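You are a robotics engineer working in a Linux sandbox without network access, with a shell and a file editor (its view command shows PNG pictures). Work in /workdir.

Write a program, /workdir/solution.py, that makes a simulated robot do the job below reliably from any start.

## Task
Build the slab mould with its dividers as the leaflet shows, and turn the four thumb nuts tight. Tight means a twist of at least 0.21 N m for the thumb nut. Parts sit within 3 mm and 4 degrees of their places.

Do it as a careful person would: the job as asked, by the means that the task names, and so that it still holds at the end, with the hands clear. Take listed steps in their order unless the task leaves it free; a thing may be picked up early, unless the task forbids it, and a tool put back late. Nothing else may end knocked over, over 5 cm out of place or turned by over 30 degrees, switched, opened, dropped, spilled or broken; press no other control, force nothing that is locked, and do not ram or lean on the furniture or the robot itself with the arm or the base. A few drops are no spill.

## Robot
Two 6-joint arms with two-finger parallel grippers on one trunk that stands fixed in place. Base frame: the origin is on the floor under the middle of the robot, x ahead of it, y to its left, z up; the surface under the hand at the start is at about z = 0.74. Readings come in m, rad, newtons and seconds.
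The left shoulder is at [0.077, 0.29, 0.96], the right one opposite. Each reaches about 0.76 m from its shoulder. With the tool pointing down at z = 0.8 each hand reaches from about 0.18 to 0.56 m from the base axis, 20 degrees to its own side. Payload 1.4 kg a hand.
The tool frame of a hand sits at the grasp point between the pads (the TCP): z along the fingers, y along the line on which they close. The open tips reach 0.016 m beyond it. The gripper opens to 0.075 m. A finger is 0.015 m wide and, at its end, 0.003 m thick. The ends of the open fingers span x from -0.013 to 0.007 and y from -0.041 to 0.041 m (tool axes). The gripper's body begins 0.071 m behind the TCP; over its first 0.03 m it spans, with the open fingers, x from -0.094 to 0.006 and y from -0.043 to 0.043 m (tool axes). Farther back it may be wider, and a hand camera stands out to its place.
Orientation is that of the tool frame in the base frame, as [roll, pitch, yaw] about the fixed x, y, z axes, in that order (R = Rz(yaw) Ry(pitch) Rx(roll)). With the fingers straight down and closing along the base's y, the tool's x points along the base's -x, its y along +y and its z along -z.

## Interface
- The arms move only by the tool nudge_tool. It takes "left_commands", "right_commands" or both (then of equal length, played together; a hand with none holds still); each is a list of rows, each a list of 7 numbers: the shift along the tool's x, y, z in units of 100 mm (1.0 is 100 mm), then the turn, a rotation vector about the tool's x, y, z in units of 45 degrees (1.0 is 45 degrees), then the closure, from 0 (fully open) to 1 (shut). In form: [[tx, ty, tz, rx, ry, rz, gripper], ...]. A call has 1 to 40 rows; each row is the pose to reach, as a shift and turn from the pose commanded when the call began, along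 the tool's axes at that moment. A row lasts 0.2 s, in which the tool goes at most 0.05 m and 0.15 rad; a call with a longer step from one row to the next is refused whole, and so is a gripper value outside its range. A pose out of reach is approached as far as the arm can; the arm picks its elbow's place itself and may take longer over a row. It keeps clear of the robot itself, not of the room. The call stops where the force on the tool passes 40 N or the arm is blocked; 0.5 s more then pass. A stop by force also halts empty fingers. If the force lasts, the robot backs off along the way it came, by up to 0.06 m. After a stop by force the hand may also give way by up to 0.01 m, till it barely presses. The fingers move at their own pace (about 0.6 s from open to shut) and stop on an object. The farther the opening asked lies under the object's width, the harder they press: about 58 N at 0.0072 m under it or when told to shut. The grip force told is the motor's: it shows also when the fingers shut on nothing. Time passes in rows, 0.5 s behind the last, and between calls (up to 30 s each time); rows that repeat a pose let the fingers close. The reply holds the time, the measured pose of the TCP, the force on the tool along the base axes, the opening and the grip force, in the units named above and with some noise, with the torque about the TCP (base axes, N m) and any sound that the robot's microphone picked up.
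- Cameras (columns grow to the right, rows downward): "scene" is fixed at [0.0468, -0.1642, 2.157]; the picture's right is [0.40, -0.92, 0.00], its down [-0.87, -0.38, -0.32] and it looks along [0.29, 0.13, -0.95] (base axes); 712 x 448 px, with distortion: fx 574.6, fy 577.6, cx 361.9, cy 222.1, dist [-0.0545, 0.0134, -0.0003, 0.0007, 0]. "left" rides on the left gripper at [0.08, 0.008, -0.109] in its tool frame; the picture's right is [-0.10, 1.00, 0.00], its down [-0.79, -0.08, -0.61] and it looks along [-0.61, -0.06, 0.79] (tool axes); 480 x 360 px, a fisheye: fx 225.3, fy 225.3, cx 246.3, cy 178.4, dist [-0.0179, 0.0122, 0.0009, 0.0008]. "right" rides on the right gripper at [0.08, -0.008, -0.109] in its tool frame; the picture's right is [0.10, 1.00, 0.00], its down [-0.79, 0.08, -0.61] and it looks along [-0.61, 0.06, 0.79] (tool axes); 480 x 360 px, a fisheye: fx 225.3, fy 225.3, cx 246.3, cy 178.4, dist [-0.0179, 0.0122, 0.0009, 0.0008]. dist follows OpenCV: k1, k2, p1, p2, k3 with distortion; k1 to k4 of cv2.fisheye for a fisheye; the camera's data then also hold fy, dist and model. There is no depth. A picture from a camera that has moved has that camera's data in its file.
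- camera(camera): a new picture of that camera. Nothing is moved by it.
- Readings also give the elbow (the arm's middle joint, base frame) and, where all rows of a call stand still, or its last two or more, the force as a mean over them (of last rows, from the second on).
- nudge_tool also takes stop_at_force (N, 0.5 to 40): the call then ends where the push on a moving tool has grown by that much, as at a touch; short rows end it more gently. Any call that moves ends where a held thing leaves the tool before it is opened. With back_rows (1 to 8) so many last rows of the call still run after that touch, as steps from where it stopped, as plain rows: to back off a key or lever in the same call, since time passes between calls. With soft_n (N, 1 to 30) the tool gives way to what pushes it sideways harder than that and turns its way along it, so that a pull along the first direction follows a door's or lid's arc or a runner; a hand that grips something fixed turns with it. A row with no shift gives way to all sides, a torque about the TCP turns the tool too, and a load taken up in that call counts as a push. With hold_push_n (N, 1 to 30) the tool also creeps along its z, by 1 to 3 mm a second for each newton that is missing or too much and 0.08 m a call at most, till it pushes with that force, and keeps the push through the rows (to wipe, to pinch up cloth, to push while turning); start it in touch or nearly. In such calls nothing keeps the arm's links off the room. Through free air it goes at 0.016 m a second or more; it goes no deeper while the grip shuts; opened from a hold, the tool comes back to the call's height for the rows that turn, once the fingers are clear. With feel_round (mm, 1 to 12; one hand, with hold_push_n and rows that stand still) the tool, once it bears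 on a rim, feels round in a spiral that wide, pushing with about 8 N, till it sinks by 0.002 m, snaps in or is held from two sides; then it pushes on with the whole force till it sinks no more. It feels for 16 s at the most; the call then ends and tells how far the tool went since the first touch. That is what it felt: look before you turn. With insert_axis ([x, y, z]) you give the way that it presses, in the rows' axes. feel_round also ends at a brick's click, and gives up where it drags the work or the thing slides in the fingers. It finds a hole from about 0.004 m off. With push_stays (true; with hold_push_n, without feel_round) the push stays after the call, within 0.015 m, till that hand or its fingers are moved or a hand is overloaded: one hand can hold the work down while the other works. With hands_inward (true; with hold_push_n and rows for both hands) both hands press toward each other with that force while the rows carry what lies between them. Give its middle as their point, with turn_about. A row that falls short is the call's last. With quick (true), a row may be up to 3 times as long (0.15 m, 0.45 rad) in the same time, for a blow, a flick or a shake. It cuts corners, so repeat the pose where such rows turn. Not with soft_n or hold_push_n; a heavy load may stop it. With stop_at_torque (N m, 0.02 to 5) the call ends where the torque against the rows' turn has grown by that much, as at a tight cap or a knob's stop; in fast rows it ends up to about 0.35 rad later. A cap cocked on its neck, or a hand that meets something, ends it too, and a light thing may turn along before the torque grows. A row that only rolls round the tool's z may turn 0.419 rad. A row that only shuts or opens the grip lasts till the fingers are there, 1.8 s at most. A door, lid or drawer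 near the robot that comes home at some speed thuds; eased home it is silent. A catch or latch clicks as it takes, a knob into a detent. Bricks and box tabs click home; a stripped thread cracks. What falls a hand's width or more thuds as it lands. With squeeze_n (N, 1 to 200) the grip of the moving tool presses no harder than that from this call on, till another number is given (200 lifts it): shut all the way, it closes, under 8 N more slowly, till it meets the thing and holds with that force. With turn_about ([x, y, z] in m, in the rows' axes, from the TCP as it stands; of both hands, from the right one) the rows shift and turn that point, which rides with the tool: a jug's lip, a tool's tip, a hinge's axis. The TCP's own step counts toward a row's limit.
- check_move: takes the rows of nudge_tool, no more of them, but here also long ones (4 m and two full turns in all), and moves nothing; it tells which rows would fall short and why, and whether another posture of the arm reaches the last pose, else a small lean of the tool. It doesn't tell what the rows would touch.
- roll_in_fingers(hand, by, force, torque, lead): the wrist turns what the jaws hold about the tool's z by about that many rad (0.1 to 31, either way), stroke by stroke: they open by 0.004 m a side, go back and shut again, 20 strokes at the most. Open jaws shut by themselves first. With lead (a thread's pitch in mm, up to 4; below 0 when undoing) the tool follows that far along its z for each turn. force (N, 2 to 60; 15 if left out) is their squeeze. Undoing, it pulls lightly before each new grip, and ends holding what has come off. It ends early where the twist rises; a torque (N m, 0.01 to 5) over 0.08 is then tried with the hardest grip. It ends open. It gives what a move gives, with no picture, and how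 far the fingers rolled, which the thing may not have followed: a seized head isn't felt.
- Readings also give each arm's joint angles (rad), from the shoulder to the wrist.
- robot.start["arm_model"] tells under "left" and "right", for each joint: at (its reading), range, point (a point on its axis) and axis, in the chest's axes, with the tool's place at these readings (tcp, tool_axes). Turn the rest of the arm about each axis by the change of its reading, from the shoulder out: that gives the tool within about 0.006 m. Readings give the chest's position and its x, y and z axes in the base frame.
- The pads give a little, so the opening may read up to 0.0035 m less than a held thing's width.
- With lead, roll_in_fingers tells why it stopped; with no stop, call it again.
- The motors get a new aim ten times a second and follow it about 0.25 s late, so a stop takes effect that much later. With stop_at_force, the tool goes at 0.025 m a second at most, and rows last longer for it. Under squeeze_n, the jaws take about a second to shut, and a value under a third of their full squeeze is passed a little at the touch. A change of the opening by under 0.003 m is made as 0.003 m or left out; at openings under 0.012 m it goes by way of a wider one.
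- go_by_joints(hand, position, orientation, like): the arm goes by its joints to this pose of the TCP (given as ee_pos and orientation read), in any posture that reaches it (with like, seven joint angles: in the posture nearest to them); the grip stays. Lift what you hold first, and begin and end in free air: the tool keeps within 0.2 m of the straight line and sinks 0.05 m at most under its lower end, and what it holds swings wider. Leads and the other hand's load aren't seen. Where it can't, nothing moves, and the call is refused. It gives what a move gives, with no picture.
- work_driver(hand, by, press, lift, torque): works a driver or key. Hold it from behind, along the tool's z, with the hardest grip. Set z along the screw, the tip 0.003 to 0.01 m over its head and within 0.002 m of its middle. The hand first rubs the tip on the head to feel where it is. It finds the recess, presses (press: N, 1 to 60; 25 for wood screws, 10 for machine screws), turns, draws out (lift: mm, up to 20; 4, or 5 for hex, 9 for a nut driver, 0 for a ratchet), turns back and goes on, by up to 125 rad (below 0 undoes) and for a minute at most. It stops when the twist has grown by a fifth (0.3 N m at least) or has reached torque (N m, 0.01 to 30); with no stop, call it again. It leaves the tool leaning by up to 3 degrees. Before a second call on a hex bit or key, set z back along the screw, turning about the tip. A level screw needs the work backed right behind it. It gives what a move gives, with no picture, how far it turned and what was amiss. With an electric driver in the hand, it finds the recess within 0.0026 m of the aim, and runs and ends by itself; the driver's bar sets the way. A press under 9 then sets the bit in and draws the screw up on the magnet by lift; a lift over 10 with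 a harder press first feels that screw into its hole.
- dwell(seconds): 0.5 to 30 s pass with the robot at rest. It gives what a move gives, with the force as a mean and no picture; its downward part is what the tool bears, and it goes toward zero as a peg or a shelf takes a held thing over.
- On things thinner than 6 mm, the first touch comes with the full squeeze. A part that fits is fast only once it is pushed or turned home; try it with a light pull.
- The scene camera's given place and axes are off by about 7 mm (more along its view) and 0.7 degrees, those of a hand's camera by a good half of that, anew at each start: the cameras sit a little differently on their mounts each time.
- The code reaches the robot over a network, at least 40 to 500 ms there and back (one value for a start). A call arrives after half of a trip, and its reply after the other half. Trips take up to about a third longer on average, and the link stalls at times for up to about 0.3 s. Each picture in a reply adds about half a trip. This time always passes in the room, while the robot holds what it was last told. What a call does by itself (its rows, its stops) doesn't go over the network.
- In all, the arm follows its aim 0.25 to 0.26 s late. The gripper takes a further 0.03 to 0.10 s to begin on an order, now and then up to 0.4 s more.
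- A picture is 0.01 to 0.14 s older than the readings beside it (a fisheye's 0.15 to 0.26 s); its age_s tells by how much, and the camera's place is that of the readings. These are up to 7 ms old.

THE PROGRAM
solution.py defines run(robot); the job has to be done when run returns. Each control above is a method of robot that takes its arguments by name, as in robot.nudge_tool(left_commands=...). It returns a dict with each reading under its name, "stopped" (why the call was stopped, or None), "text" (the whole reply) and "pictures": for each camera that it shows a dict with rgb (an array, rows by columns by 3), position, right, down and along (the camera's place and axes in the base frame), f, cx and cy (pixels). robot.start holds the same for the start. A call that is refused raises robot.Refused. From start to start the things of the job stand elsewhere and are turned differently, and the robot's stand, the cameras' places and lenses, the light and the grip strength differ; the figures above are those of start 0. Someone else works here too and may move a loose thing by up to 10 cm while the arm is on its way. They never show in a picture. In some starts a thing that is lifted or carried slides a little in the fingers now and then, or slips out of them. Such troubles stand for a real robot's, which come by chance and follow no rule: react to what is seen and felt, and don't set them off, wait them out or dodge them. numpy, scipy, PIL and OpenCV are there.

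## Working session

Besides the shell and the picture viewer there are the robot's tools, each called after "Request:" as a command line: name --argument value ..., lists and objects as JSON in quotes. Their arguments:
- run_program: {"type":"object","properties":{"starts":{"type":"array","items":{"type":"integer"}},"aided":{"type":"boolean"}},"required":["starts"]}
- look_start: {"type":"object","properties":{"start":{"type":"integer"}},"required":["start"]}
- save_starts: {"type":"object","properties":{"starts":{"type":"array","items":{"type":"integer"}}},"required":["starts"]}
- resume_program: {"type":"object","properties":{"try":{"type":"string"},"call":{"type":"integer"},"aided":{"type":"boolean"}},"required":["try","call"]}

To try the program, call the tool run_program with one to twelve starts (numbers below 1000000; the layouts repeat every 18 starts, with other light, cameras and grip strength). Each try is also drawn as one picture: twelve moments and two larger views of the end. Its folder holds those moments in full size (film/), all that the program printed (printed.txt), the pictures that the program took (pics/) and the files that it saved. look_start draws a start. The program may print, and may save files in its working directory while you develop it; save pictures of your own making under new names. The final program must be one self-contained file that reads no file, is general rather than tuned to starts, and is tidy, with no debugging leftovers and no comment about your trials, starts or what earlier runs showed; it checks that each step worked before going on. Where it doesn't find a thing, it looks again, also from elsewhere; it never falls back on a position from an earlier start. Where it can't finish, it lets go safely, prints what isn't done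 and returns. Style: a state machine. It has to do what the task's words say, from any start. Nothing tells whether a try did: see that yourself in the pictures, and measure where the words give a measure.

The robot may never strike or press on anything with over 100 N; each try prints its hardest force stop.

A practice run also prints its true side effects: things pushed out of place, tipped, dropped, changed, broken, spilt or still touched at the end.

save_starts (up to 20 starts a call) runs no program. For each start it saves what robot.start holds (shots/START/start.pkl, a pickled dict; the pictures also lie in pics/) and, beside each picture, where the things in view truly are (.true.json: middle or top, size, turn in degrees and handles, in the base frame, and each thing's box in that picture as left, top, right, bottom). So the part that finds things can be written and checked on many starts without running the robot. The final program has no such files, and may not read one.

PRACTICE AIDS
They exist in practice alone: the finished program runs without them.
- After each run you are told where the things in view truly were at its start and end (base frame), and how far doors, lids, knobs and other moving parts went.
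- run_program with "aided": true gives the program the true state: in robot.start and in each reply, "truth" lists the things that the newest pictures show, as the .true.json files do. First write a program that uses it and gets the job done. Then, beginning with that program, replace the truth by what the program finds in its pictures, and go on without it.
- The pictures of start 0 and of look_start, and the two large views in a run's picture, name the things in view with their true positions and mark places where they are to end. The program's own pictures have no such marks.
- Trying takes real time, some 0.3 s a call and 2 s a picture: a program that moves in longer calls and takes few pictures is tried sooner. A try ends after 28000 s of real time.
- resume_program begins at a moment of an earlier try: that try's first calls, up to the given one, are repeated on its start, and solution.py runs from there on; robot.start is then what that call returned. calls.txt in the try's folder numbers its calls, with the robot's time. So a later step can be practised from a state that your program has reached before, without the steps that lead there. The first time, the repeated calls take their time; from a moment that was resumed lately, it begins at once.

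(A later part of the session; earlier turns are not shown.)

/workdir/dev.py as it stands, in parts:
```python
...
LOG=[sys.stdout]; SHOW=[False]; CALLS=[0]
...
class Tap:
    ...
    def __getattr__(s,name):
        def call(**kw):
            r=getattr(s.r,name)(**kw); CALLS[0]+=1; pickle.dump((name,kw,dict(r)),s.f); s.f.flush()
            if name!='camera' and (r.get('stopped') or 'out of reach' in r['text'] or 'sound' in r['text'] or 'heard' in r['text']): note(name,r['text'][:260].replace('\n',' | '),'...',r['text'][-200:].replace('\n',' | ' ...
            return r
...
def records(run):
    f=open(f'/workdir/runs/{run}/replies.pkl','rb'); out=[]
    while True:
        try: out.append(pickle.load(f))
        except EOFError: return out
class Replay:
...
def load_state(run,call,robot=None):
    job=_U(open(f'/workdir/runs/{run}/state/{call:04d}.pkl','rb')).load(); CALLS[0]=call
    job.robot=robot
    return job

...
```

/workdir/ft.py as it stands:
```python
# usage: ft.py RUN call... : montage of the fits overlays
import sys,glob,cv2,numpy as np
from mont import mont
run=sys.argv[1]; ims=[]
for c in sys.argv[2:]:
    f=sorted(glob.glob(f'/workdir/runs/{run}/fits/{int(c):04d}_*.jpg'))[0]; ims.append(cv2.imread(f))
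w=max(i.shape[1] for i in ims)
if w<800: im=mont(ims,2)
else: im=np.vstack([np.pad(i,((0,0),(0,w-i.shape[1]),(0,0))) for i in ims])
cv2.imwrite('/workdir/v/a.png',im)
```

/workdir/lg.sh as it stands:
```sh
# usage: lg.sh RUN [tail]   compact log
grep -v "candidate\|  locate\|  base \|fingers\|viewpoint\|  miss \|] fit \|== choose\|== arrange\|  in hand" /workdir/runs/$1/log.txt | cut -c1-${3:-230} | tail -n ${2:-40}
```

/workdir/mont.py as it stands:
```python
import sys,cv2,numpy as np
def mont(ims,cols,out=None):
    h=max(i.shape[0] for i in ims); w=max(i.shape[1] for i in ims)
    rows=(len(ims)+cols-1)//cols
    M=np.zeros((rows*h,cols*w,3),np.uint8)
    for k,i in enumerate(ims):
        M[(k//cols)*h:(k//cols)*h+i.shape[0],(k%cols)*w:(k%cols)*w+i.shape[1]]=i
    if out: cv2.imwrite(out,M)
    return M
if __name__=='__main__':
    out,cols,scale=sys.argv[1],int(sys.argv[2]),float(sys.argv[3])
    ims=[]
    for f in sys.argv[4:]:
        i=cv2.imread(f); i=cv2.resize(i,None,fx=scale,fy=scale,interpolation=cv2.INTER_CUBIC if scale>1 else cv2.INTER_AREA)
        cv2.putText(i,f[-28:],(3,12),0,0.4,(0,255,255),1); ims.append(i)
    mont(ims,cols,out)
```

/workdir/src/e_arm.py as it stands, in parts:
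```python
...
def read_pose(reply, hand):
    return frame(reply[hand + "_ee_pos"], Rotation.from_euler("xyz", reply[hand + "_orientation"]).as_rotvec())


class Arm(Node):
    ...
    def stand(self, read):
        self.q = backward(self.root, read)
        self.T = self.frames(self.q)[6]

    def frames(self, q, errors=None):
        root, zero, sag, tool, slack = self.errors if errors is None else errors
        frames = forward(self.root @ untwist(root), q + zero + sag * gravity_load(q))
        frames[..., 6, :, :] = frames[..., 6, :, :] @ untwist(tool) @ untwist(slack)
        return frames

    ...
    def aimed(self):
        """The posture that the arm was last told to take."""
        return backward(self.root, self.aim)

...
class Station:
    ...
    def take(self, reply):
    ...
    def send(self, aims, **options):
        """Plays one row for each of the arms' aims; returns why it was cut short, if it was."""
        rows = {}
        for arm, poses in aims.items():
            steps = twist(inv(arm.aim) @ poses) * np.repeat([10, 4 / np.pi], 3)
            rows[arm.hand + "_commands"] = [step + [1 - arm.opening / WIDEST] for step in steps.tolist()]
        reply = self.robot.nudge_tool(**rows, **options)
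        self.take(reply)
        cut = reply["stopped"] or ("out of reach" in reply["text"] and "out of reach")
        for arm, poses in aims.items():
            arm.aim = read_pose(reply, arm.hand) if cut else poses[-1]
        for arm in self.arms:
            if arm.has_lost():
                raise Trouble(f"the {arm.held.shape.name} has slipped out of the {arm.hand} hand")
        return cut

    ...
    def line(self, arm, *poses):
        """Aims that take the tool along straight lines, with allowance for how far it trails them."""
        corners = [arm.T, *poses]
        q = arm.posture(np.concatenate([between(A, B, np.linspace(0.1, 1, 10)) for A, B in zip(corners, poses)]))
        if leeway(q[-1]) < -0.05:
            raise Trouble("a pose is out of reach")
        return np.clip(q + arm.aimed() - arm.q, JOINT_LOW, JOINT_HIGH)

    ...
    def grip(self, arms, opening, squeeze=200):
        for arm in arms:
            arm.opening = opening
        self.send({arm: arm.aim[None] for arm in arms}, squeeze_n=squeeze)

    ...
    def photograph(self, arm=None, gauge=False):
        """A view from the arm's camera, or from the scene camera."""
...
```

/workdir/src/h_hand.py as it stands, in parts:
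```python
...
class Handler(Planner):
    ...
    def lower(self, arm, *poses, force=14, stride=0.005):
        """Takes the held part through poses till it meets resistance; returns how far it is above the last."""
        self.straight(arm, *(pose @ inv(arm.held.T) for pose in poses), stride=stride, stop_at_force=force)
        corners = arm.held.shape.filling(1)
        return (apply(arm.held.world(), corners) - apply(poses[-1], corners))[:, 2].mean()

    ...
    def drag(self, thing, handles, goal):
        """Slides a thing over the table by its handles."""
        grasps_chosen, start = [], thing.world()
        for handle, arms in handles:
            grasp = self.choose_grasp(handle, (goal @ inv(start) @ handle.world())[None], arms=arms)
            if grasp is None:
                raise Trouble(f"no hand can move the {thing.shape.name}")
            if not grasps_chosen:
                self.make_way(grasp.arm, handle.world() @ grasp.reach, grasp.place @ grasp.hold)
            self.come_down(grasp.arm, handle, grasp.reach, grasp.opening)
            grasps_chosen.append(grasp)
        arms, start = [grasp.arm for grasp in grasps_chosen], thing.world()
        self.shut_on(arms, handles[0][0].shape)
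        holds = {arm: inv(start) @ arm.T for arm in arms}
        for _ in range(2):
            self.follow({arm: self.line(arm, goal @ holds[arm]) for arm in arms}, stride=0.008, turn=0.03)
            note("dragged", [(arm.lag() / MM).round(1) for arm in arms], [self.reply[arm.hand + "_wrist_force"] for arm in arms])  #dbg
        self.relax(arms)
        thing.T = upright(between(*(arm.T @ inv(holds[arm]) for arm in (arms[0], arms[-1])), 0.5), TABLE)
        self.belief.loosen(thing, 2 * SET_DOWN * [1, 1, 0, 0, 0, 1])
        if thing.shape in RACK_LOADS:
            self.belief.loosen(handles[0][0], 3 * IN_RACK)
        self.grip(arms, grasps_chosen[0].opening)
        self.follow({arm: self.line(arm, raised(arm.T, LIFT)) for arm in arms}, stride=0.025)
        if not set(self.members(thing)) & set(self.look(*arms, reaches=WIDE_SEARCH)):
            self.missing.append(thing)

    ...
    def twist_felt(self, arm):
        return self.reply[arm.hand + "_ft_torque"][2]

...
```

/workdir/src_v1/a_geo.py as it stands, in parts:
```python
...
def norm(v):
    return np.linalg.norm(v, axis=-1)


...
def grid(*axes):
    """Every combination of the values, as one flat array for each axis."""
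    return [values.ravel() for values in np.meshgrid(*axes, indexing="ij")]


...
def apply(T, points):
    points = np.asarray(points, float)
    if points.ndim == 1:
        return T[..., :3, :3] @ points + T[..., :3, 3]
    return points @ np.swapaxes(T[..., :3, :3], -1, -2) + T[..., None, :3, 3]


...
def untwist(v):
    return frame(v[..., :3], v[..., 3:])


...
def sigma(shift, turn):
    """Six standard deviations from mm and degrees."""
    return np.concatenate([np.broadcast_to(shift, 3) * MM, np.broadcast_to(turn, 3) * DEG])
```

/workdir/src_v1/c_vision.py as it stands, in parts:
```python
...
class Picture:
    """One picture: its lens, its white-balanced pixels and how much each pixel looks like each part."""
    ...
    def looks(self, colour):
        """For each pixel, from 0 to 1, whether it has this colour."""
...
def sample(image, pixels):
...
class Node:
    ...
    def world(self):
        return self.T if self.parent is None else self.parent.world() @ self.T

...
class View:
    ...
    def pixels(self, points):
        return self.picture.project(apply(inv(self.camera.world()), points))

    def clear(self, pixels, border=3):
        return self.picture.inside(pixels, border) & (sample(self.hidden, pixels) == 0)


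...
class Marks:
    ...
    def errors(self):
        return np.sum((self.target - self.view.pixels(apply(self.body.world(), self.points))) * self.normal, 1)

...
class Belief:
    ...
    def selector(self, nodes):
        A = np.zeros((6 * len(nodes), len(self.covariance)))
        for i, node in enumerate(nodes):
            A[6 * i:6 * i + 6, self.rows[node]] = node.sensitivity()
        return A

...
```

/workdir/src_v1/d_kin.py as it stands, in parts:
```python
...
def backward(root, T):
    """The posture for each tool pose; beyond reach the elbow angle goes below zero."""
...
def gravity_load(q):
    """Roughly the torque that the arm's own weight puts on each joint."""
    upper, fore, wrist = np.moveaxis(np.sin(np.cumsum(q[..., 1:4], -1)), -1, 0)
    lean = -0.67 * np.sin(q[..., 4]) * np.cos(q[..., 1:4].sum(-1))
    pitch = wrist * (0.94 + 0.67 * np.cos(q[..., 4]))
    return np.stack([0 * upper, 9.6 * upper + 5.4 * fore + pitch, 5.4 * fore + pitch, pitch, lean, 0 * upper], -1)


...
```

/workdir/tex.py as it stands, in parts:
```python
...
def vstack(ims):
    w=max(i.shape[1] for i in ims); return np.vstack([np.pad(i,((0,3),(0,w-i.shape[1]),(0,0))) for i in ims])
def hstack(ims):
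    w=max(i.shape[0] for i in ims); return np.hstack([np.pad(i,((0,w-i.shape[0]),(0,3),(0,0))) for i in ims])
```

View /workdir/v/a.png

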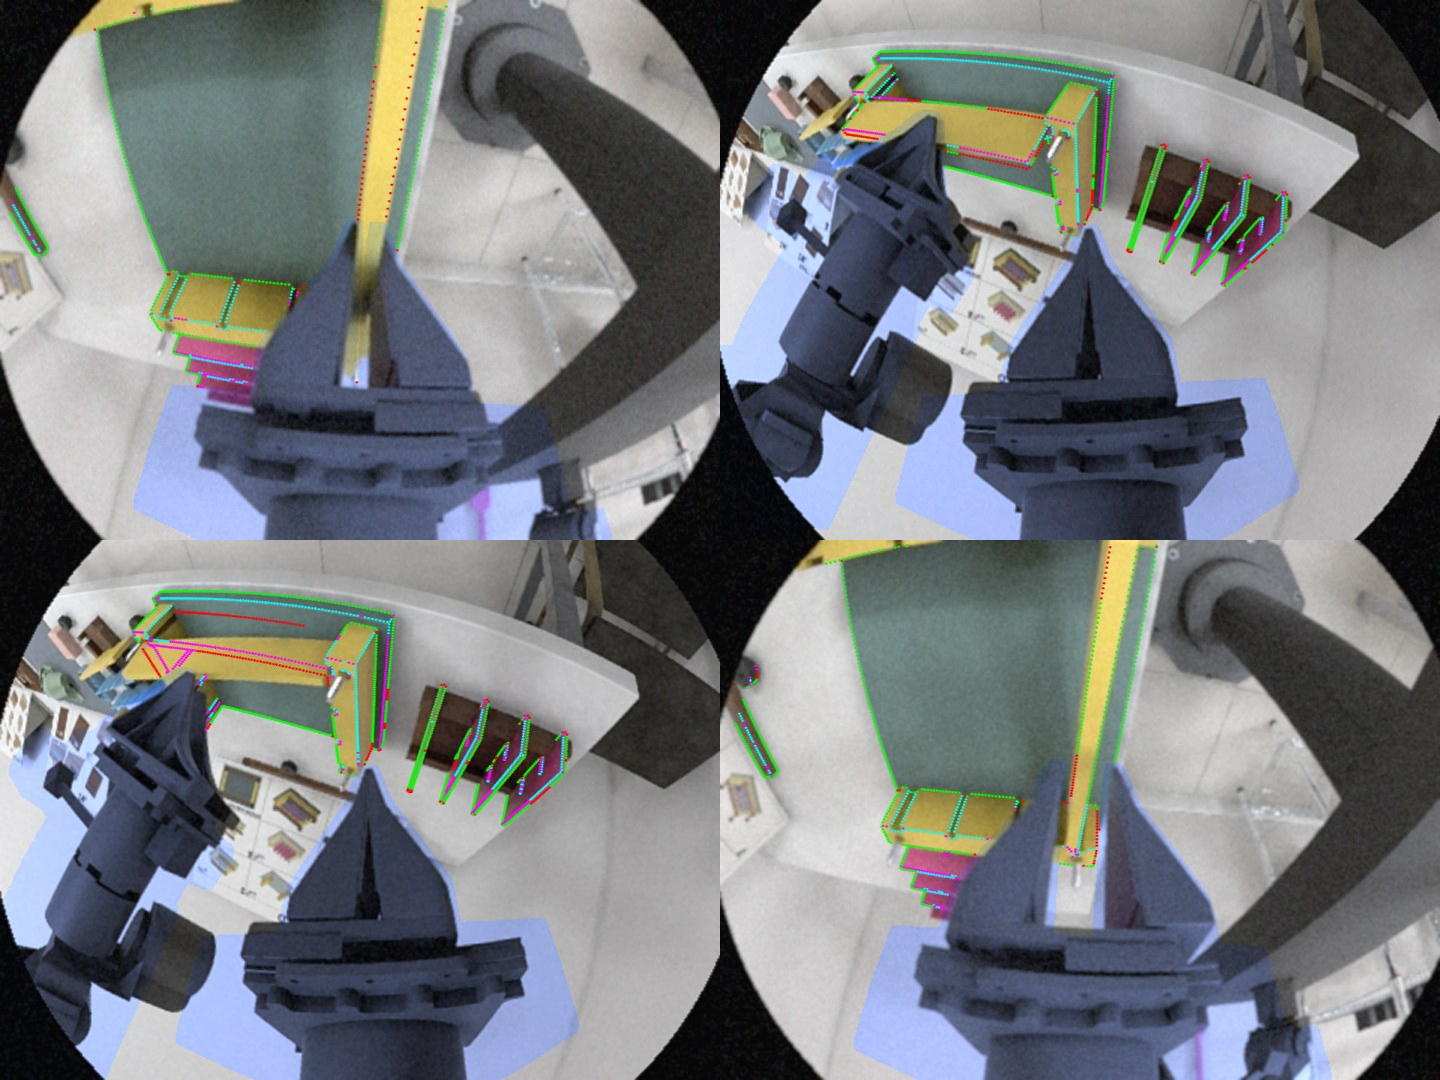

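```bash
cd /workdir && export OMP_NUM_THREADS=1 OPENBLAS_NUM_THREADS=1 && cat > t18.py <<'E'
from dev import *
import matplotlib; matplotlib.use('Agg'); import matplotlib.pyplot as plt
rows=[]
for run in ('015_start2','015_start4','015_start7','015_start12','015_start3'):
    rec=records(run); job=Job(Replay(run))
    for i,(n,kw,r) in enumerate(rec):
        if n!='nudge_tool': continue
        cut=r['stopped'] or 'out of reach' in r['text']
        for a in job.arms:
            c=kw.get(a.hand+'_commands'); q0=a.q.copy(); a0=a.aimed(); a.stand(read_pose(r,a.hand))
            if not c: continue
            poses=a.aim@untwist(np.array(c)[:,:6]/np.repeat([10,4/np.pi],3))
            a.aim=read_pose(r,a.hand) if cut else poses[-1]
            a.dirty=getattr(a,'dirty',0) or bool(cut and 'measured' not in str(cut))
            if cut and 'measured' in str(cut): a.dirty=False
            qs=np.vstack([a0,backward(a.root,poses)])
            if not cut and not a.dirty and 'stop_at_force' not in kw and 'squeeze_n' not in kw:
                rows.append(np.r_[a.aimed()-a.q, qs[-1]-qs[max(len(qs)-5,0)], a.q-q0, gravity_load(a.q), a0-q0, len(c), r[a.hand+'_wrist_force'], r[a.hand+'_ft_torque'], a.q, a.side])
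R=np.array(rows); np.save('v/lag.npy',R); print(len(R))
fig,ax=plt.subplots(2,6,figsize=(20,7))
for j in range(6):
    ax[0,j].plot(np.arcsinh(R[:,6+j]/0.01),R[:,j]*1e3,'.',ms=2); ax[0,j].set_ylim(-30,30); ax[0,j].grid()
    s=R[:,30]<=1
    ax[1,j].plot((R[s,6+j]+R[s,24+j])*1e3,R[s,12+j]*1e3,'.',ms=3); ax[1,j].set_xlim(-40,40); ax[1,j].set_ylim(-30,30); ax[1,j].grid()
plt.tight_layout(); plt.savefig('v/a.png',dpi=75)
E
python3 t18.py
```

```text
Traceback (most recent call last):
  File "/workdir/t18.py", line 2, in <module>
    import matplotlib; matplotlib.use('Agg'); import matplotlib.pyplot as plt
    ^^^^^^^^^^^^^^^^^
ModuleNotFoundError: No module named 'matplotlib'
```

View /workdir/v/a.png

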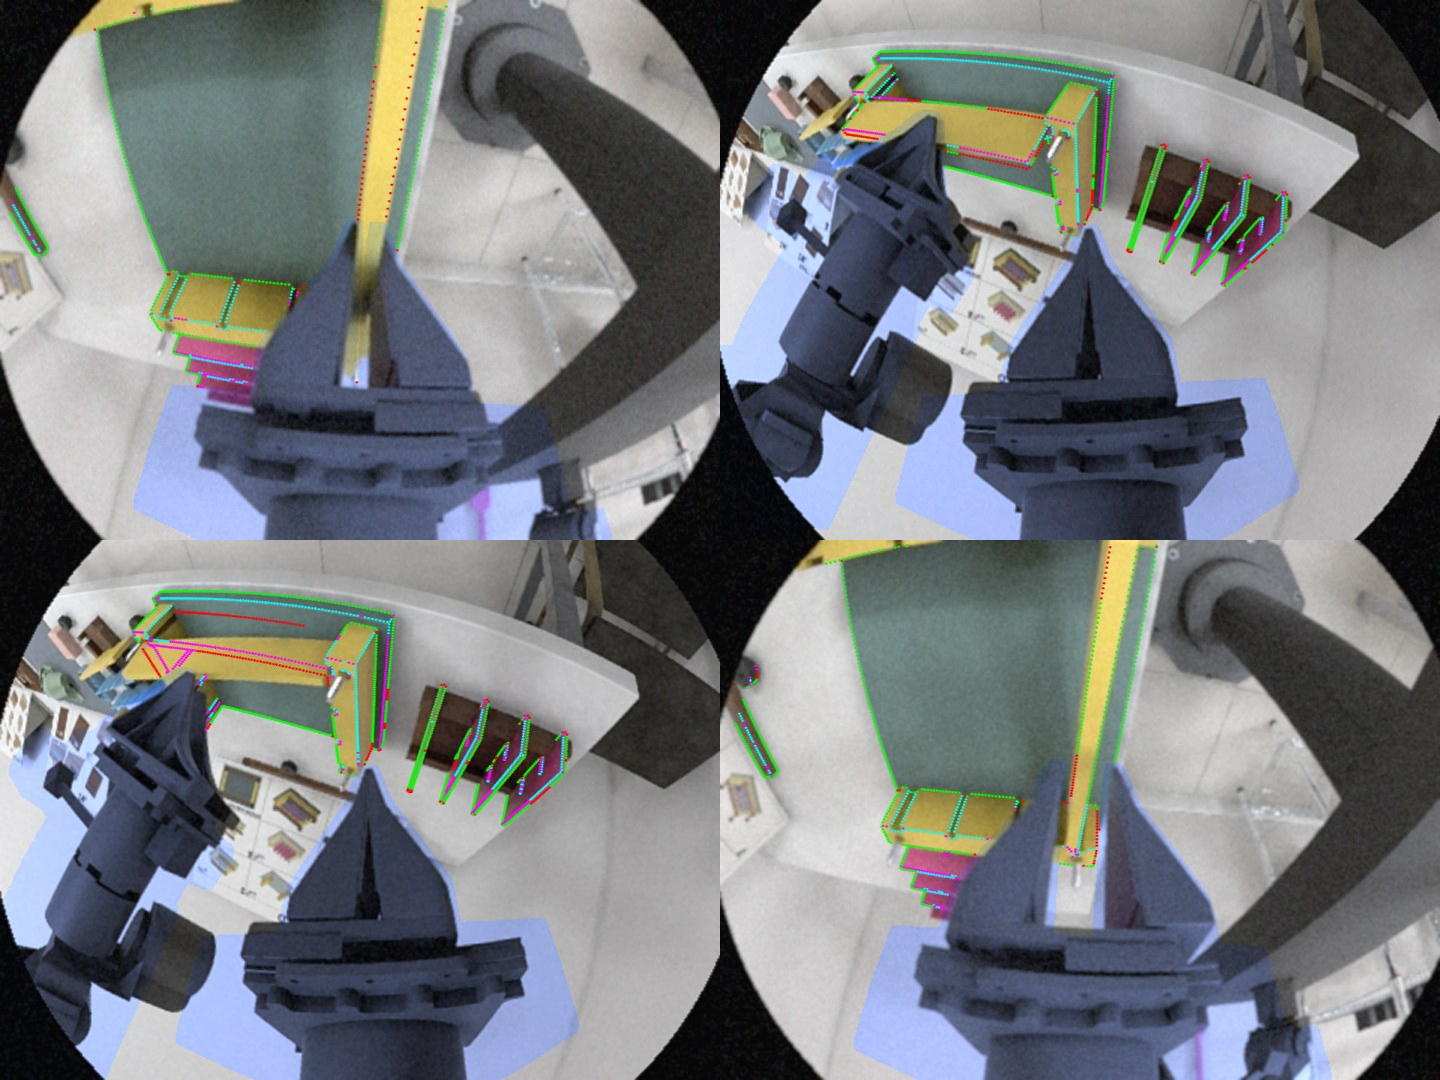

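```bash
cd /workdir && export OMP_NUM_THREADS=1 OPENBLAS_NUM_THREADS=1 && cat > plot.py <<'E'
import numpy as np, cv2
def scat(x,y,xl,yl,w=220,h=220,c=None):
    im=np.full((h,w,3),255,'u1')
    X=lambda v:((v-xl[0])/(xl[1]-xl[0])*w); Y=lambda v:(h-(v-yl[0])/(yl[1]-yl[0])*h)
    cv2.line(im,(int(X(0)),0),(int(X(0)),h),(200,200,200)); cv2.line(im,(0,int(Y(0))),(w,int(Y(0))),(200,200,200)); cv2.rectangle(im,(0,0),(w-1,h-1),(0,0,0))
    for i,(a,b) in enumerate(zip(X(np.asarray(x)),Y(np.asarray(y)))):
        if 0<=a<w and 0<=b<h: im[int(b):int(b)+2,int(a):int(a)+2]=(180,0,0) if c is None or c[i] else (0,0,220)
    return im
E
python3 - <<'E'
s=open('t18.py').read()
s=s.replace("import matplotlib; matplotlib.use('Agg'); import matplotlib.pyplot as plt","from plot import scat")
s=s[:s.index('fig,ax=')]+'''
s=R[:,30]<=1
cv2.imwrite('v/a.png',np.vstack([np.hstack([scat(np.arcsinh(R[:,6+j]/0.01),R[:,j]*1e3,(-5,5),(-30,30)) for j in range(6)]),
 np.hstack([scat((R[s,6+j]+R[s,24+j])*1e3,R[s,12+j]*1e3,(-30,30),(-30,30)) for j in range(6)])]))
'''
open('t18.py','w').write(s)
E
python3 t18.py
```

```text
601
```

View /workdir/v/a.png

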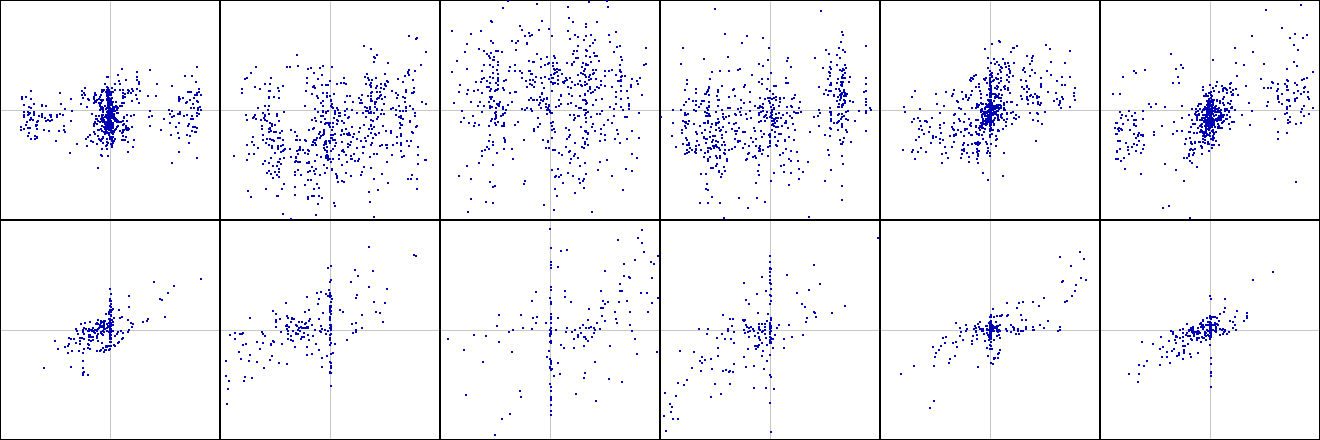

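```bash
cd /workdir && bash lg.sh 015_start1 400 150 | grep -v "== \|poor" | sed -n 33,46p; echo --- 8;  grep -B9 -m1 "TROUBLE" runs/015_start8/log.txt | cut -c1-170; grep -A12 -m1 "TROUBLE" runs/015_start8/log.txt | grep -v "==" | cut -c1-170; echo --- 9; grep -B3 -m1 "TROUBLE" runs/015_start9/log.txt | cut -c1-170; grep "grasp" runs/015_start9/log.txt | tail -1; echo --- 10; grep -B6 -m1 "TROUBLE" runs/015_start10/log.txt | cut -c1-120; echo --- 3; python3 - <<'E'
from dev import *
for run in ('015_start3','015_start6'):
  for i,(n,kw,r) in enumerate(records(run)):
    for l in r['text'].split('\n'):
        if 'out of reach' in l: print(run,i,l[:230],r['left_joint angles' if 'left hand' in l else 'right_joint angles'])
E
```

```text
[158] lowered 2.1 [-0.8  0.   0.6 -0.1  0.4 -0.1] [-2.   1.9  1.3] [0.0, 0.2, -0.5]
[163] checked end wall True [ 0.1 -0.5  0.2 -0.  -0.1 -0.2]
[163] grasp end wall [0.768 0.197] left cost 5.7 along -56 tilt 50 lean 0 to [ 0.422 -0.104  0.756] False
[171] gripped [22.6]
[177] nudge_tool t: 250.6 | left_ee_pos: [0.3849, -0.0753, 0.8343] | left_orientation: [3.033, 0.95, 2.613] | left_wrist_force: [1.3, 2.2, 0.4] | left
[199] TROUBLE find the base is not in sight
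[218] TROUBLE find the base is not in sight
[237] TROUBLE find the base is not in sight
[244] nudge_tool t: 350.7 | left_ee_pos: [0.3158, 0.1184, 0.9767] | left_orientation: [-3.028, 0.395, 2.986] | left_wrist_force: [0.9, -0.9, 0.3] | le
[244] TROUBLE find a move was cut short: stopped in row 7 (left hand): the arm was blocked (arm near the other arm); the commanded pose is now the mea
[250] nudge_tool t: 357.1 | left_ee_pos: [0.3427, 0.1067, 1.0076] | left_orientation: [-3.117, 0.431, 2.946] | left_wrist_force: [-0.4, 0.9, -0.6] | l
[250] TROUBLE find a move was cut short: out of reach
[257] nudge_tool t: 368.2 | left_ee_pos: [0.3391, 0.1088, 0.99] | left_orientation: [-3.136, 0.413, 2.923] | left_wrist_force: [-0.1, -0.5, 0.3] | lef
[257] TROUBLE find a move was cut short: out of reach
--- 8
[113] lowered 1.6 [ 0.8 -0.1  0.1 -0.2 -0.2 -0.1] [ 0.6 -0.4 -1. ] [-1.6, 0.4, -1.7]
[116] == check t 200.8
[118] fit 2.3 short:0.63/65 short:0.41/49 long :0.42/5
[118] checked end wall True [ 0.4 -0.1  0.3  0.  -0.1 -0. ]
[118] == choose t 200.8
[118] == pick t 200.8
[118] grasp end wall [0.784 0.226] left cost 6.8 along 64 tilt 50 lean 0 to [ 0.457 -0.099  0.756] False
[120] fit 0.0 end w:0.00/138 clamp:0.00/14
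[120]   poor [('end wall', 0.34), ('clamp bar', 1.0)]
[120] TROUBLE pick the end wall is not where it was
[120] TROUBLE pick the end wall is not where it was
[123] viewpoint left 2.08 [ 0.01  1.04  0.64  0.71 -0.29 -0.22]
[125] fit 0.8 clamp:0.05/140 clamp:0.00/105
[125]   poor [('clamp bar', 0.03), ('clamp bar', 0.0)]
[125]   candidate end wall [0.664 0.226] 28 0.43
[125]   candidate end wall [0.686 0.236] 20 0.42
[125]   candidate end wall [0.718 0.256] 28 0.41
[125]   candidate end wall [0.642 0.216] 28 0.33
[125]   candidate end wall [0.74  0.266] 28 0.28
[125]   candidate end wall [0.79  0.226] 20 0.25
--- 9
[367]     miss [-0.4  0.3 -2. ] [0.5 0.4 2. ] [ -5.  -2.   4. -11.  -9.  -8.]
[368] gripped [3.3]
[369] == carry t 505.4
[369] TROUBLE carry the short divider is held awkwardly
[361] grasp short divider [0.455 0.24 ] left cost 1.1 along -14 tilt 25 lean 0 to [ 0.39  -0.117  0.756] True
--- 10
[333] fit 1.2 side :0.52/63 short:0.65/51 short:0.73/33 short:0.71/41 end w:0.67/103 clamp:0.00/10
[334]     miss [ 1.3  0.2 -0.7] [1.4 0.2 0.9] [ -4.  -5.   1.  10. -12.  -1.]
[335] gripped [3.3]
[336] == carry t 411.9
[336] == fit t 411.9
[337] nudge_tool t: 413.5 | left_ee_pos: [0.3978, -0.0021, 0.9122] | left_orientation: [-3.081, 0.455, -3.115] | left_wr
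[337] TROUBLE fit the short divider has slipped out of the left hand
--- 3
015_start3 146 right hand out of reach, approached as far as the arm can: row 22 (row 22: the arm would meet the other arm; short by 0.011 m and 0.017 rad) [0.742, 0.33, 0.0, 1.826, 0.951, 1.508, -0.768]
015_start3 149 right hand out of reach, approached as far as the arm can: row 3 (row 3: the arm would meet the other arm; short by 0.011 m and 0.017 rad) [0.752, 0.333, 0.0, 1.798, 0.963, 1.504, -0.784]
015_start6 393 right hand out of reach, approached as far as the arm can: row 2 (row 2: the arm would meet the other arm; short by 0.034 m and 0.105 rad) [0.098, 0.19, 0.0, 1.997, 0.415, 1.133, -0.977]
```

```bash
cd /workdir && sed -n '/^\[13\] == choose/,/^\[30\] == ch/p' runs/015_start1/log.txt | grep -v "cand\|== " | cut -c1-140; sed -n '/^\[171\] gri/,/^\[184\]/p' runs/015_start1/log.txt | grep -v "cand\|== " | cut -c1-140; python3 - <<'E'
from dev import *
rec=records('015_start1')
for i in list(range(15,24))+list(range(171,183)):
    n,kw,r=rec[i]
    if n=='camera': continue
    print(i,len(kw.get('left_commands',[])),len(kw.get('right_commands',[])), r['left_ee_pos'], r['left_gripper_width'], (r['stopped'] or '')[20:70], [(t['centre'],t['yaw'],t['tilt']) for t in r['truth'] if t['name'] in (('slab mould base','grooved end wall') if i>100 else ('thumb nut',))])
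E
```

```text
[13] goal base [ 0.538 -0.108] 92 [ 0.413 -0.088] 91
[13] grasp thumb nut [0.378 0.019] left cost 0.3 along 0 tilt 5 lean 0 to [0.36 0.09 0.74] False
[15] fit 2.3 short:0.63/52 short:0.70/20 short:0.70/20 short:0.68/57 end w:0.39/23 clamp:0.73/15
[15]   poor [('end wall', 1.0)]
[15] fit 2.3 short:0.67/52 short:0.70/20 short:0.70/20 short:0.68/57 clamp:0.73/15
[17] fit 1.0 short:0.79/53 short:0.78/18 short:0.61/28 end w:0.00/7 clamp:0.53/15
[18]     miss [ 1.2  0.3 12.2] [ 1.5  0.4 12.4] [  0.  37.  -4. -21.  -7.  -6.]
[19] nudge_tool t: 33.1 | left_ee_pos: [0.3839, 0.0049, 0.7771] | left_orientation: [-3.084, 0.15, -2.817] | left_wrist_force: [-3.6, 1.5, 1
[19] TROUBLE pick a move was cut short: stopped in row 1 (left hand): the force on the tool passed its limit at 44 N (the readings are from 
[21] goal base [ 0.538 -0.108] 91 [ 0.413 -0.088] 91
[21] grasp thumb nut [0.378 0.018] left cost 0.4 along 0 tilt 5 lean 0 to [0.355 0.102 0.74 ] False
[23] fit 3.4 base:0.78/69 end w:0.75/44
[25] fit 1.8 short:0.79/81 short:0.76/99 thumb:0.75/9
[26]     miss [-0.2 -1.   0.3] [0.5 1.2 0.4] [ -2. -16.   3.  -2.  13.  -5.]
[27] gripped [34.6]
[27] TROUBLE pick the thumb nut is not between the fingers
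[171] gripped [22.6]
[176] fit 0.5 base:0.00/64 short:0.00/30 short:0.00/51 end w:0.00/133 end w:0.43/28 clamp:0.00/59 thumb:0.31/16 thumb:0.16/19
[176]   poor [('base', 0.13), ('short divider', 0.43), ('short divider', 0.46), ('end wall', 0.0), ('clamp bar', 0.0), ('thumb nut', 0.27), 
[176] fit 0.4 end w:0.43/28
[176]   in hand [-0.2 -0.   0.6 -0.   0.5  0. ]
[177] nudge_tool t: 250.6 | left_ee_pos: [0.3849, -0.0753, 0.8343] | left_orientation: [3.033, 0.95, 2.613] | left_wrist_force: [1.3, 2.2, 0
[181] fit 1.1 base:0.00/49 end w:0.00/113 end w:0.03/142 thumb:0.00/16 thumb:0.05/22
[181]   poor [('base', 0.35), ('end wall', 0.0), ('end wall', 0.25), ('thumb nut', 0.18), ('thumb nut', 0.38)]
[181] fit 1.0 
[182] viewpoint right 2.12 [0.07 0.98 0.88 1.55 0.49 0.31]
[184] fit 3.0 side :0.75/92 end w:0.31/121 thumb:0.00/34 thumb:0.06/34
16 2 0 [0.3838, 0.0048, 0.7873] 0.0501  [([0.354, 0.22, 0.748], 68.0, 0), ([0.411, -0.114, 0.748], -80.0, 0), ([0.4, -0.046, 0.748], -148.0, 0)]
18 4 0 [0.3832, 0.0055, 0.7734] 0.0491  [([0.354, 0.22, 0.748], 68.0, 0), ([0.411, -0.114, 0.748], -80.0, 0), ([0.4, -0.046, 0.748], -148.0, 0)]
19 1 0 [0.3839, 0.0049, 0.7771] 0.0497 ft hand): the force on the tool passed its limit a [([0.354, 0.22, 0.748], 68.0, 0), ([0.411, -0.114, 0.748], -80.0, 0), ([0.4, -0.046, 0.748], -148.0, 0)]
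20 1 1 [0.3839, 0.0047, 0.7771] 0.0497  [([0.354, 0.22, 0.748], 68.0, 0), ([0.411, -0.114, 0.748], -80.0, 0), ([0.4, -0.046, 0.748], -148.0, 0)]
21 7 0 [0.3848, 0.007, 0.8803] 0.0501  [([0.354, 0.22, 0.748], 68.0, 0), ([0.411, -0.114, 0.748], -80.0, 0), ([0.4, -0.046, 0.748], -148.0, 0)]
22 8 0 [0.3827, 0.0077, 0.7961] 0.0501  [([0.354, 0.22, 0.748], 68.0, 0), ([0.411, -0.114, 0.748], -80.0, 0), ([0.4, -0.046, 0.748], -148.0, 0)]
171 1 0 [0.7221, 0.1757, 0.7944] 0.0226  [([0.422, -0.088, 0.784], -90.0, 0), ([0.423, 0.021, 0.778], 0.0, 0), ([0.775, 0.192, 0.763], -170.0, 1)]
172 4 0 [0.7175, 0.1757, 0.8257] 0.0226  [([0.422, -0.088, 0.784], -90.0, 0), ([0.423, 0.021, 0.778], 0.0, 0), ([0.77, 0.193, 0.792], -170.0, 2)]
173 0 12 [0.7182, 0.1757, 0.827] 0.0226  [([0.422, -0.088, 0.784], -90.0, 0), ([0.423, 0.021, 0.778], 0.0, 0), ([0.77, 0.192, 0.793], -170.0, 2)]
174 0 2 [0.7183, 0.1757, 0.8271] 0.0226  [([0.422, -0.088, 0.784], -90.0, 0), ([0.423, 0.021, 0.778], 0.0, 0), ([0.77, 0.192, 0.794], -170.0, 2)]
175 24 0 [0.3872, -0.0736, 0.8362] 0.0227  [([0.374, -0.186, 0.785], -112.0, 0), ([0.414, -0.085, 0.779], -22.0, 0), ([0.448, -0.074, 0.807], 158.0, 6)]
177 6 0 [0.3849, -0.0753, 0.8343] 0.0227 ft hand): the force on the tool changed by as much [([0.369, -0.192, 0.784], -113.0, 0), ([0.412, -0.092, 0.778], -23.0, 0), ([0.443, -0.08, 0.805], 157.0, 5)]
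178 1 0 [0.3848, -0.0756, 0.8343] 0.0227  [([0.369, -0.192, 0.784], -113.0, 0), ([0.412, -0.092, 0.778], -23.0, 0), ([0.443, -0.08, 0.805], 157.0, 5)]
179 1 0 [0.3842, -0.0776, 0.8346] 0.0357  [([0.369, -0.192, 0.784], -113.0, 0), ([0.412, -0.092, 0.778], -23.0, 0), ([0.453, -0.05, 0.751], 158.0, 90)]
180 4 0 [0.3833, -0.0772, 0.8744] 0.0357  [([0.369, -0.192, 0.784], -113.0, 0), ([0.412, -0.092, 0.778], -23.0, 0), ([0.453, -0.05, 0.751], 158.0, 90)]
```

```bash
cd /workdir && python3 ft.py 015_start1 15 17 && python3 - <<'E'
import cv2,numpy as np
a=cv2.imread('v/a.png'); 
b=np.hstack([cv2.imread('runs/015_start8/fits/0120_0.jpg'),cv2.imread('runs/015_start8/fits/0125_0.jpg')])
cv2.imwrite('v/a.png',cv2.resize(np.vstack([a,b]),None,fx=0.85,fy=0.85,interpolation=cv2.INTER_AREA))
E
```

```text
(no output)
```

View /workdir/v/a.png

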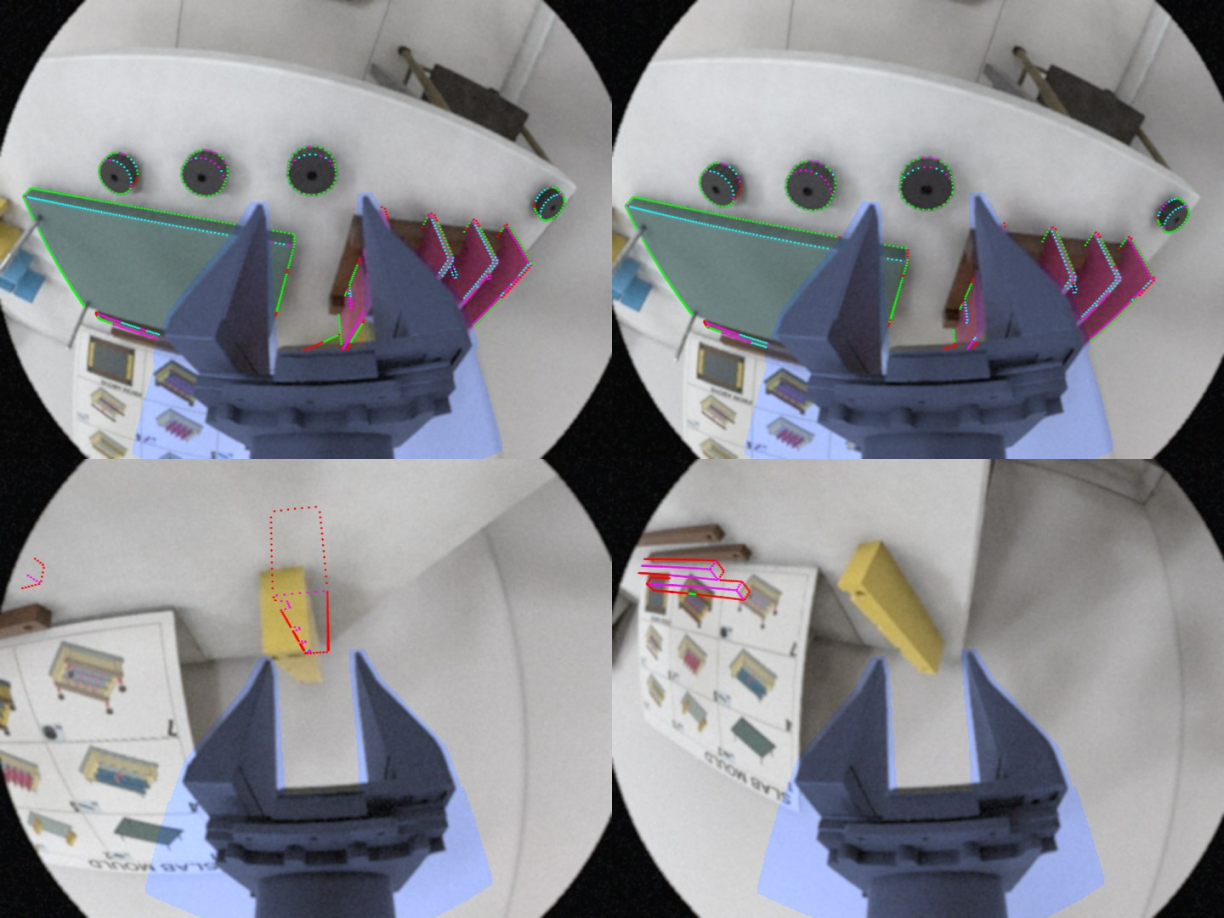

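```bash
cd /workdir && export OMP_NUM_THREADS=1 OPENBLAS_NUM_THREADS=1 && cat > t19.py <<'E'
from dev import *
import sys
def cmp(job,truth):
    names={'slab mould base':BASE,'grooved end wall':END_WALL,'clamp bar':BAR,'thumb nut':NUT,'side wall':SIDE_WALL,'short divider':SHORT_DIVIDER}
    out=[]
    for t in truth:
        if t['name'] in names:
            c=[n for n in job.things if n.shape is names[t['name']]]
            n=min(c,key=lambda n:norm(n.world()[:2,3]-t['centre'][:2]))
            out.append(f"{t['name'].split()[-1]}{np.round(t['centre'][:2],2)}{((n.world()[:2,3]-t['centre'][:2])/MM).round().astype(int)}")
    return ' '.join(out[:9])
for run,calls in (('015_start8',(13,118)),('015_start1',(13,163))):
    rec=records(run)
    for c in calls:
        job=load_state(run,c); print(run,c,cmp(job,rec[c][2]['truth']))
        a=job.arms[0]; print('   left err',(a.errors[0]/sigma(1,1)).round(1),(a.errors[1]/DEG).round(1),(a.errors[2]/DEG).round(2),(a.errors[3]/sigma(1,1)).round(1))
    nxt=[i for i in range(c+1,c+6) if rec[i][0]=='camera'][0]
    job.take(rec[nxt-1][2]); a=job.arms[0]; A=job.belief.selector([a]); print('  q',a.q.round(2),'std',(np.sqrt(np.diag(A@job.belief.covariance@A.T))/sigma(1,1)).round(1))
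E
python3 t19.py; sed -n '/^\[13\] == choose/,/^\[118\] == ch/p' runs/015_start8/log.txt | grep "] fit" | awk '{print $1,$3}' | tr '\n' ' '
```

```text
015_start8 13 base[ 0.55 -0.11][ 2 13] wall[0.58 0.13][-6 16] wall[ 0.45 -0.39][11 10] bar[ 0.69 -0.12][ 3 18] wall[0.79 0.2 ][-8 22] wall[ 0.5 -0.4][11 11] bar[ 0.73 -0.1 ][ 2 19] divider[0.43 0.21][-8 11] divider[0.43 0.17][-7 11]
   left err [ 6.5  2.4  3.   0.1 -0.3  0.1] [ 1.1 -0.2 -0.6  5.7  0.8 -0.4] [ 0.    0.2   0.01 -0.03  0.16  0.  ] [-0.8  0.8 -0.5 -0.2 -0.  -0.1]
015_start8 118 base[ 0.44 -0.09][ 0 12] wall[0.44 0.02][-4 12] wall[ 0.45 -0.4 ][10 14] bar[ 0.69 -0.12][ 2 21] wall[0.79 0.2 ][-8 25] wall[ 0.5 -0.4][10 13] bar[ 0.73 -0.1 ][ 2 22] divider[0.43 0.21][-9 13] divider[0.43 0.17][-7 13]
   left err [ 9.1  2.3  0.   0.1 -0.7  0.1] [ 1.4  1.2 -1.   6.4  1.  -0. ] [ 0.    0.03  0.    0.37 -0.58  0.  ] [ 1.4 -0.8  0.6  0.  -0.1 -0.3]
  q [-0.25  1.23  0.46  0.5   0.4  -0.38] std [1.9 2.9 1.9 0.3 0.4 0.4]
015_start1 13 base[ 0.54 -0.11][-4  0] wall[0.65 0.1 ][-6  2] wall[ 0.47 -0.4 ][-2 -1] bar[ 0.68 -0.1 ][-4  1] wall[0.78 0.19][-6  3] wall[ 0.51 -0.4 ][-2 -1] bar[ 0.73 -0.1 ][-4  1] divider[0.46 0.2 ][-8  2] divider[0.46 0.16][-7  1]
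   left err [ 3.6  4.1  1.6 -0.  -0.4  0. ] [ 0.5  0.5 -0.4  3.7 -1.4 -1.8] [0.   0.05 0.02 0.45 0.05 0.  ] [-0.6  0.8 -0.9 -0.1 -0.  -0.2]
015_start1 163 base[ 0.42 -0.09][-6 -2] wall[0.42 0.02][-8 -1] wall[ 0.46 -0.41][-5  1] bar[ 0.68 -0.1 ][-5  1] wall[0.78 0.19][-8  4] wall[ 0.51 -0.4 ][-4 -2] bar[ 0.73 -0.1 ][-5  2] divider[0.46 0.2 ][-10   1] divider[0.46 0.16][-9  1]
   left err [ 5.   2.2 -2.5  0.2 -0.6  0. ] [ 0.6  0.5 -0.7  4.6 -1.3 -1.9] [ 0.    0.02  0.02  0.38 -0.42  0.  ] [ 0.5  0.5 -1.4  0.3 -0.3 -0.1]
  q [-0.25  1.21  0.55  0.49  0.33 -0.26] std [1.6 2.2 1.6 0.3 0.3 0.3]
[15] 1.7 [17] 3.3 [17] 3.0 [22] 1.4 [22] 1.3 [27] 1.0 [29] 1.6 [31] 1.4 [31] 1.4 [36] 1.8 [36] 1.8 [41] 1.4 [41] 1.4 [44] 1.5 [44] 1.4 [46] 1.7 [48] 3.0 [54] 0.8 [59] 1.6 [61] 4.6 [63] 4.2 [66] 4.6 [66] 4.5 [68] 1.5 [68] 1.4 [78] 2.7 [80] 1.8 [82] 2.1 [92] 2.4 [94] 3.1 [94] 3.4 [96] 3.4 [103] 2.5 [107] 1.4 [111] 2.2 [118] 2.3 
```

```bash
cd /workdir && export OMP_NUM_THREADS=1 OPENBLAS_NUM_THREADS=1 && cat > t20.py <<'E'
from dev import *
LOG[0]=open('/dev/null','w')
run='015_start8'; rec=records(run)
for c in (120,125):
    job=load_state(run,118); a=job.arms[0]; job.take(rec[c-1][2]); job.robot=Replay(run,c-1)
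    v=job.photograph(a); print(c,'q',a.q.round(2),'read',rec[c-1][2]['left_joint angles'], 'age',rec[c][2]['pictures']['left'].get('age_s'))
    things=[t for t in job.things if t.shape in (BAR,END_WALL) and t.parent is None]
    def score(dq):
        a.T=a.frames(a.q+dq)[6]; s=[]
        for t in things:
            p=v.pixels(apply(t.world(),t.shape.core)); ok=v.clear(p); s+=list(sample(v.picture.looks(t.shape.colour),p[ok])-0.5)
        return np.sum(s)
    for j in range(6):
        d=np.arange(-12,12.1,0.5); s=[score(np.eye(6)[j]*x*DEG) for x in d]; print('  joint',j,d[np.argmax(s)],round(max(s)))
print(rec[119][1].keys(),len(rec[119][1]['left_commands']),rec[119][2]['left_ee_pos'],rec[119][2]['left_wrist_force'],rec[119][2]['left_ft_torque'])
print([ (t['name'],t['centre'],t['yaw']) for t in rec[119][2]['truth'] if 'wall' in t['name']])
E
python3 t20.py
```

```text
120 q [-0.25  1.23  0.47  0.53  0.4  -0.39] read [0.248, 1.232, 0.0, 0.689, 0.262, 1.97, 0.386] age 0.187
  joint 0 1.0 81
  joint 1 2.5 22
  joint 2 3.5 85
  joint 3 6.0 111
  joint 4 3.0 81
  joint 5 10.5 36
125 q [ 0.02  1.04  0.71  0.72 -0.28 -0.2 ] read [-0.014, 1.049, 0.0, 0.935, 0.49, 1.295, 0.206] age 0.183
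  joint 0 -7.5 -57
  joint 1 -4.0 149
  joint 2 -5.0 152
  joint 3 -8.5 133
  joint 4 -7.5 -14
  joint 5 -10.5 -46
dict_keys(['left_commands']) 11 [0.739, 0.1796, 0.8529] [-1.8, 0.2, 0.9] [-0.06, -0.07, 0.02]
[('grooved end wall', [0.443, 0.022, 0.778], 1.0), ('side wall', [0.454, -0.405, 0.768], -84.0), ('grooved end wall', [0.798, 0.202, 0.762], 18.0), ('side wall', [0.499, -0.402, 0.768], -85.0)]
```

```bash
cd /workdir && export OMP_NUM_THREADS=1 OPENBLAS_NUM_THREADS=1 && sed -n '/^\[125\]   locate/,$p' runs/015_start8/log.txt | grep "locate\|] fit \|grasp\|poor" | cut -c1-150 | head -14; python3 - <<'E'
from dev import *
rec=records('015_start8')
job=load_state('015_start8',118); a=job.arms[0]
for c in (119,120,121,122,123,124,125):
    n,kw,r=rec[c]
    if n=='camera':
        if 'left' in r['pictures']:
            T=Picture(r['pictures']['left']).given@inv(a.mount); print(c,'pic',T[:3,3].round(4))
    else: print(c,r['left_ee_pos'],r['left_orientation'],r['t'],len(kw.get('left_commands',[])),r['left_wrist_force'],r['left_ft_torque'])
ims=[cv2.resize(rec[c][2]['pictures']['scene']['rgb'][60:260,200:460,::-1],None,fx=2.5,fy=2.5,interpolation=cv2.INTER_CUBIC) for c in range(120,140) if rec[c][0]=='camera' and 'scene' in rec[c][2]['pictures']][:1]
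f=sorted(glob.glob('runs/015_start8/fits/01[2-4]*_0.jpg')); print([x[-10:-6] for x in f])
ims=[cv2.resize(cv2.imread(x),(600,450),interpolation=cv2.INTER_AREA) for x in f[2:4]]
cv2.imwrite('v/a.png',np.hstack(ims))
E
```

```text
[125]   locate end wall 0.19 [37, 24]
[125]   locate end wall 0.12 [27, 28]
[125]   locate end wall 0.33 [46, 42]
[125]   locate end wall 0.19 [36, 28]
[125]   locate end wall 0.24 [30, 24]
[125]   locate end wall 0.4 [178, 229]
[127] fit 1.6 
[127]   locate end wall 0.6 [310, 408]
[127] grasp end wall [0.788 0.227] left cost 7.4 along 71 tilt 50 lean 0 to [ 0.441 -0.088  0.756] False
[130] fit 2.0 end w:0.22/125 clamp:0.65/40
[130]   poor [('end wall', 0.75)]
[130] fit 1.7 clamp:0.62/39
[135]   locate end wall 0.42 [194, 222]
[135]   locate end wall 0.34 [159, 174]
119 [0.739, 0.1796, 0.8529] [-2.951, 1.004, -2.69] 206.3 11 [-1.8, 0.2, 0.9] [-0.06, -0.07, 0.02]
120 pic [0.7318 0.1809 0.8444]
121 [0.7309, 0.1835, 0.8428] [-3.002, 0.97, -2.728] 208.3 1 [3.0, -0.8, -0.4] [0.01, 0.03, -0.01]
122 [0.7329, 0.1822, 0.919] [-2.972, 0.991, -2.705] 210.3 5 [-8.7, 2.0, -1.6] [0.02, -0.04, 0.04]
124 [0.6677, 0.2549, 0.8396] [-2.724, 0.597, -2.887] 213.8 6 [2.9, 0.4, 0.2] [0.01, 0.03, 0.01]
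125 pic [0.6672 0.2553 0.8399]
['0120', '0125', '0127', '0130', '0137', '0142', '0144', '0149']
```

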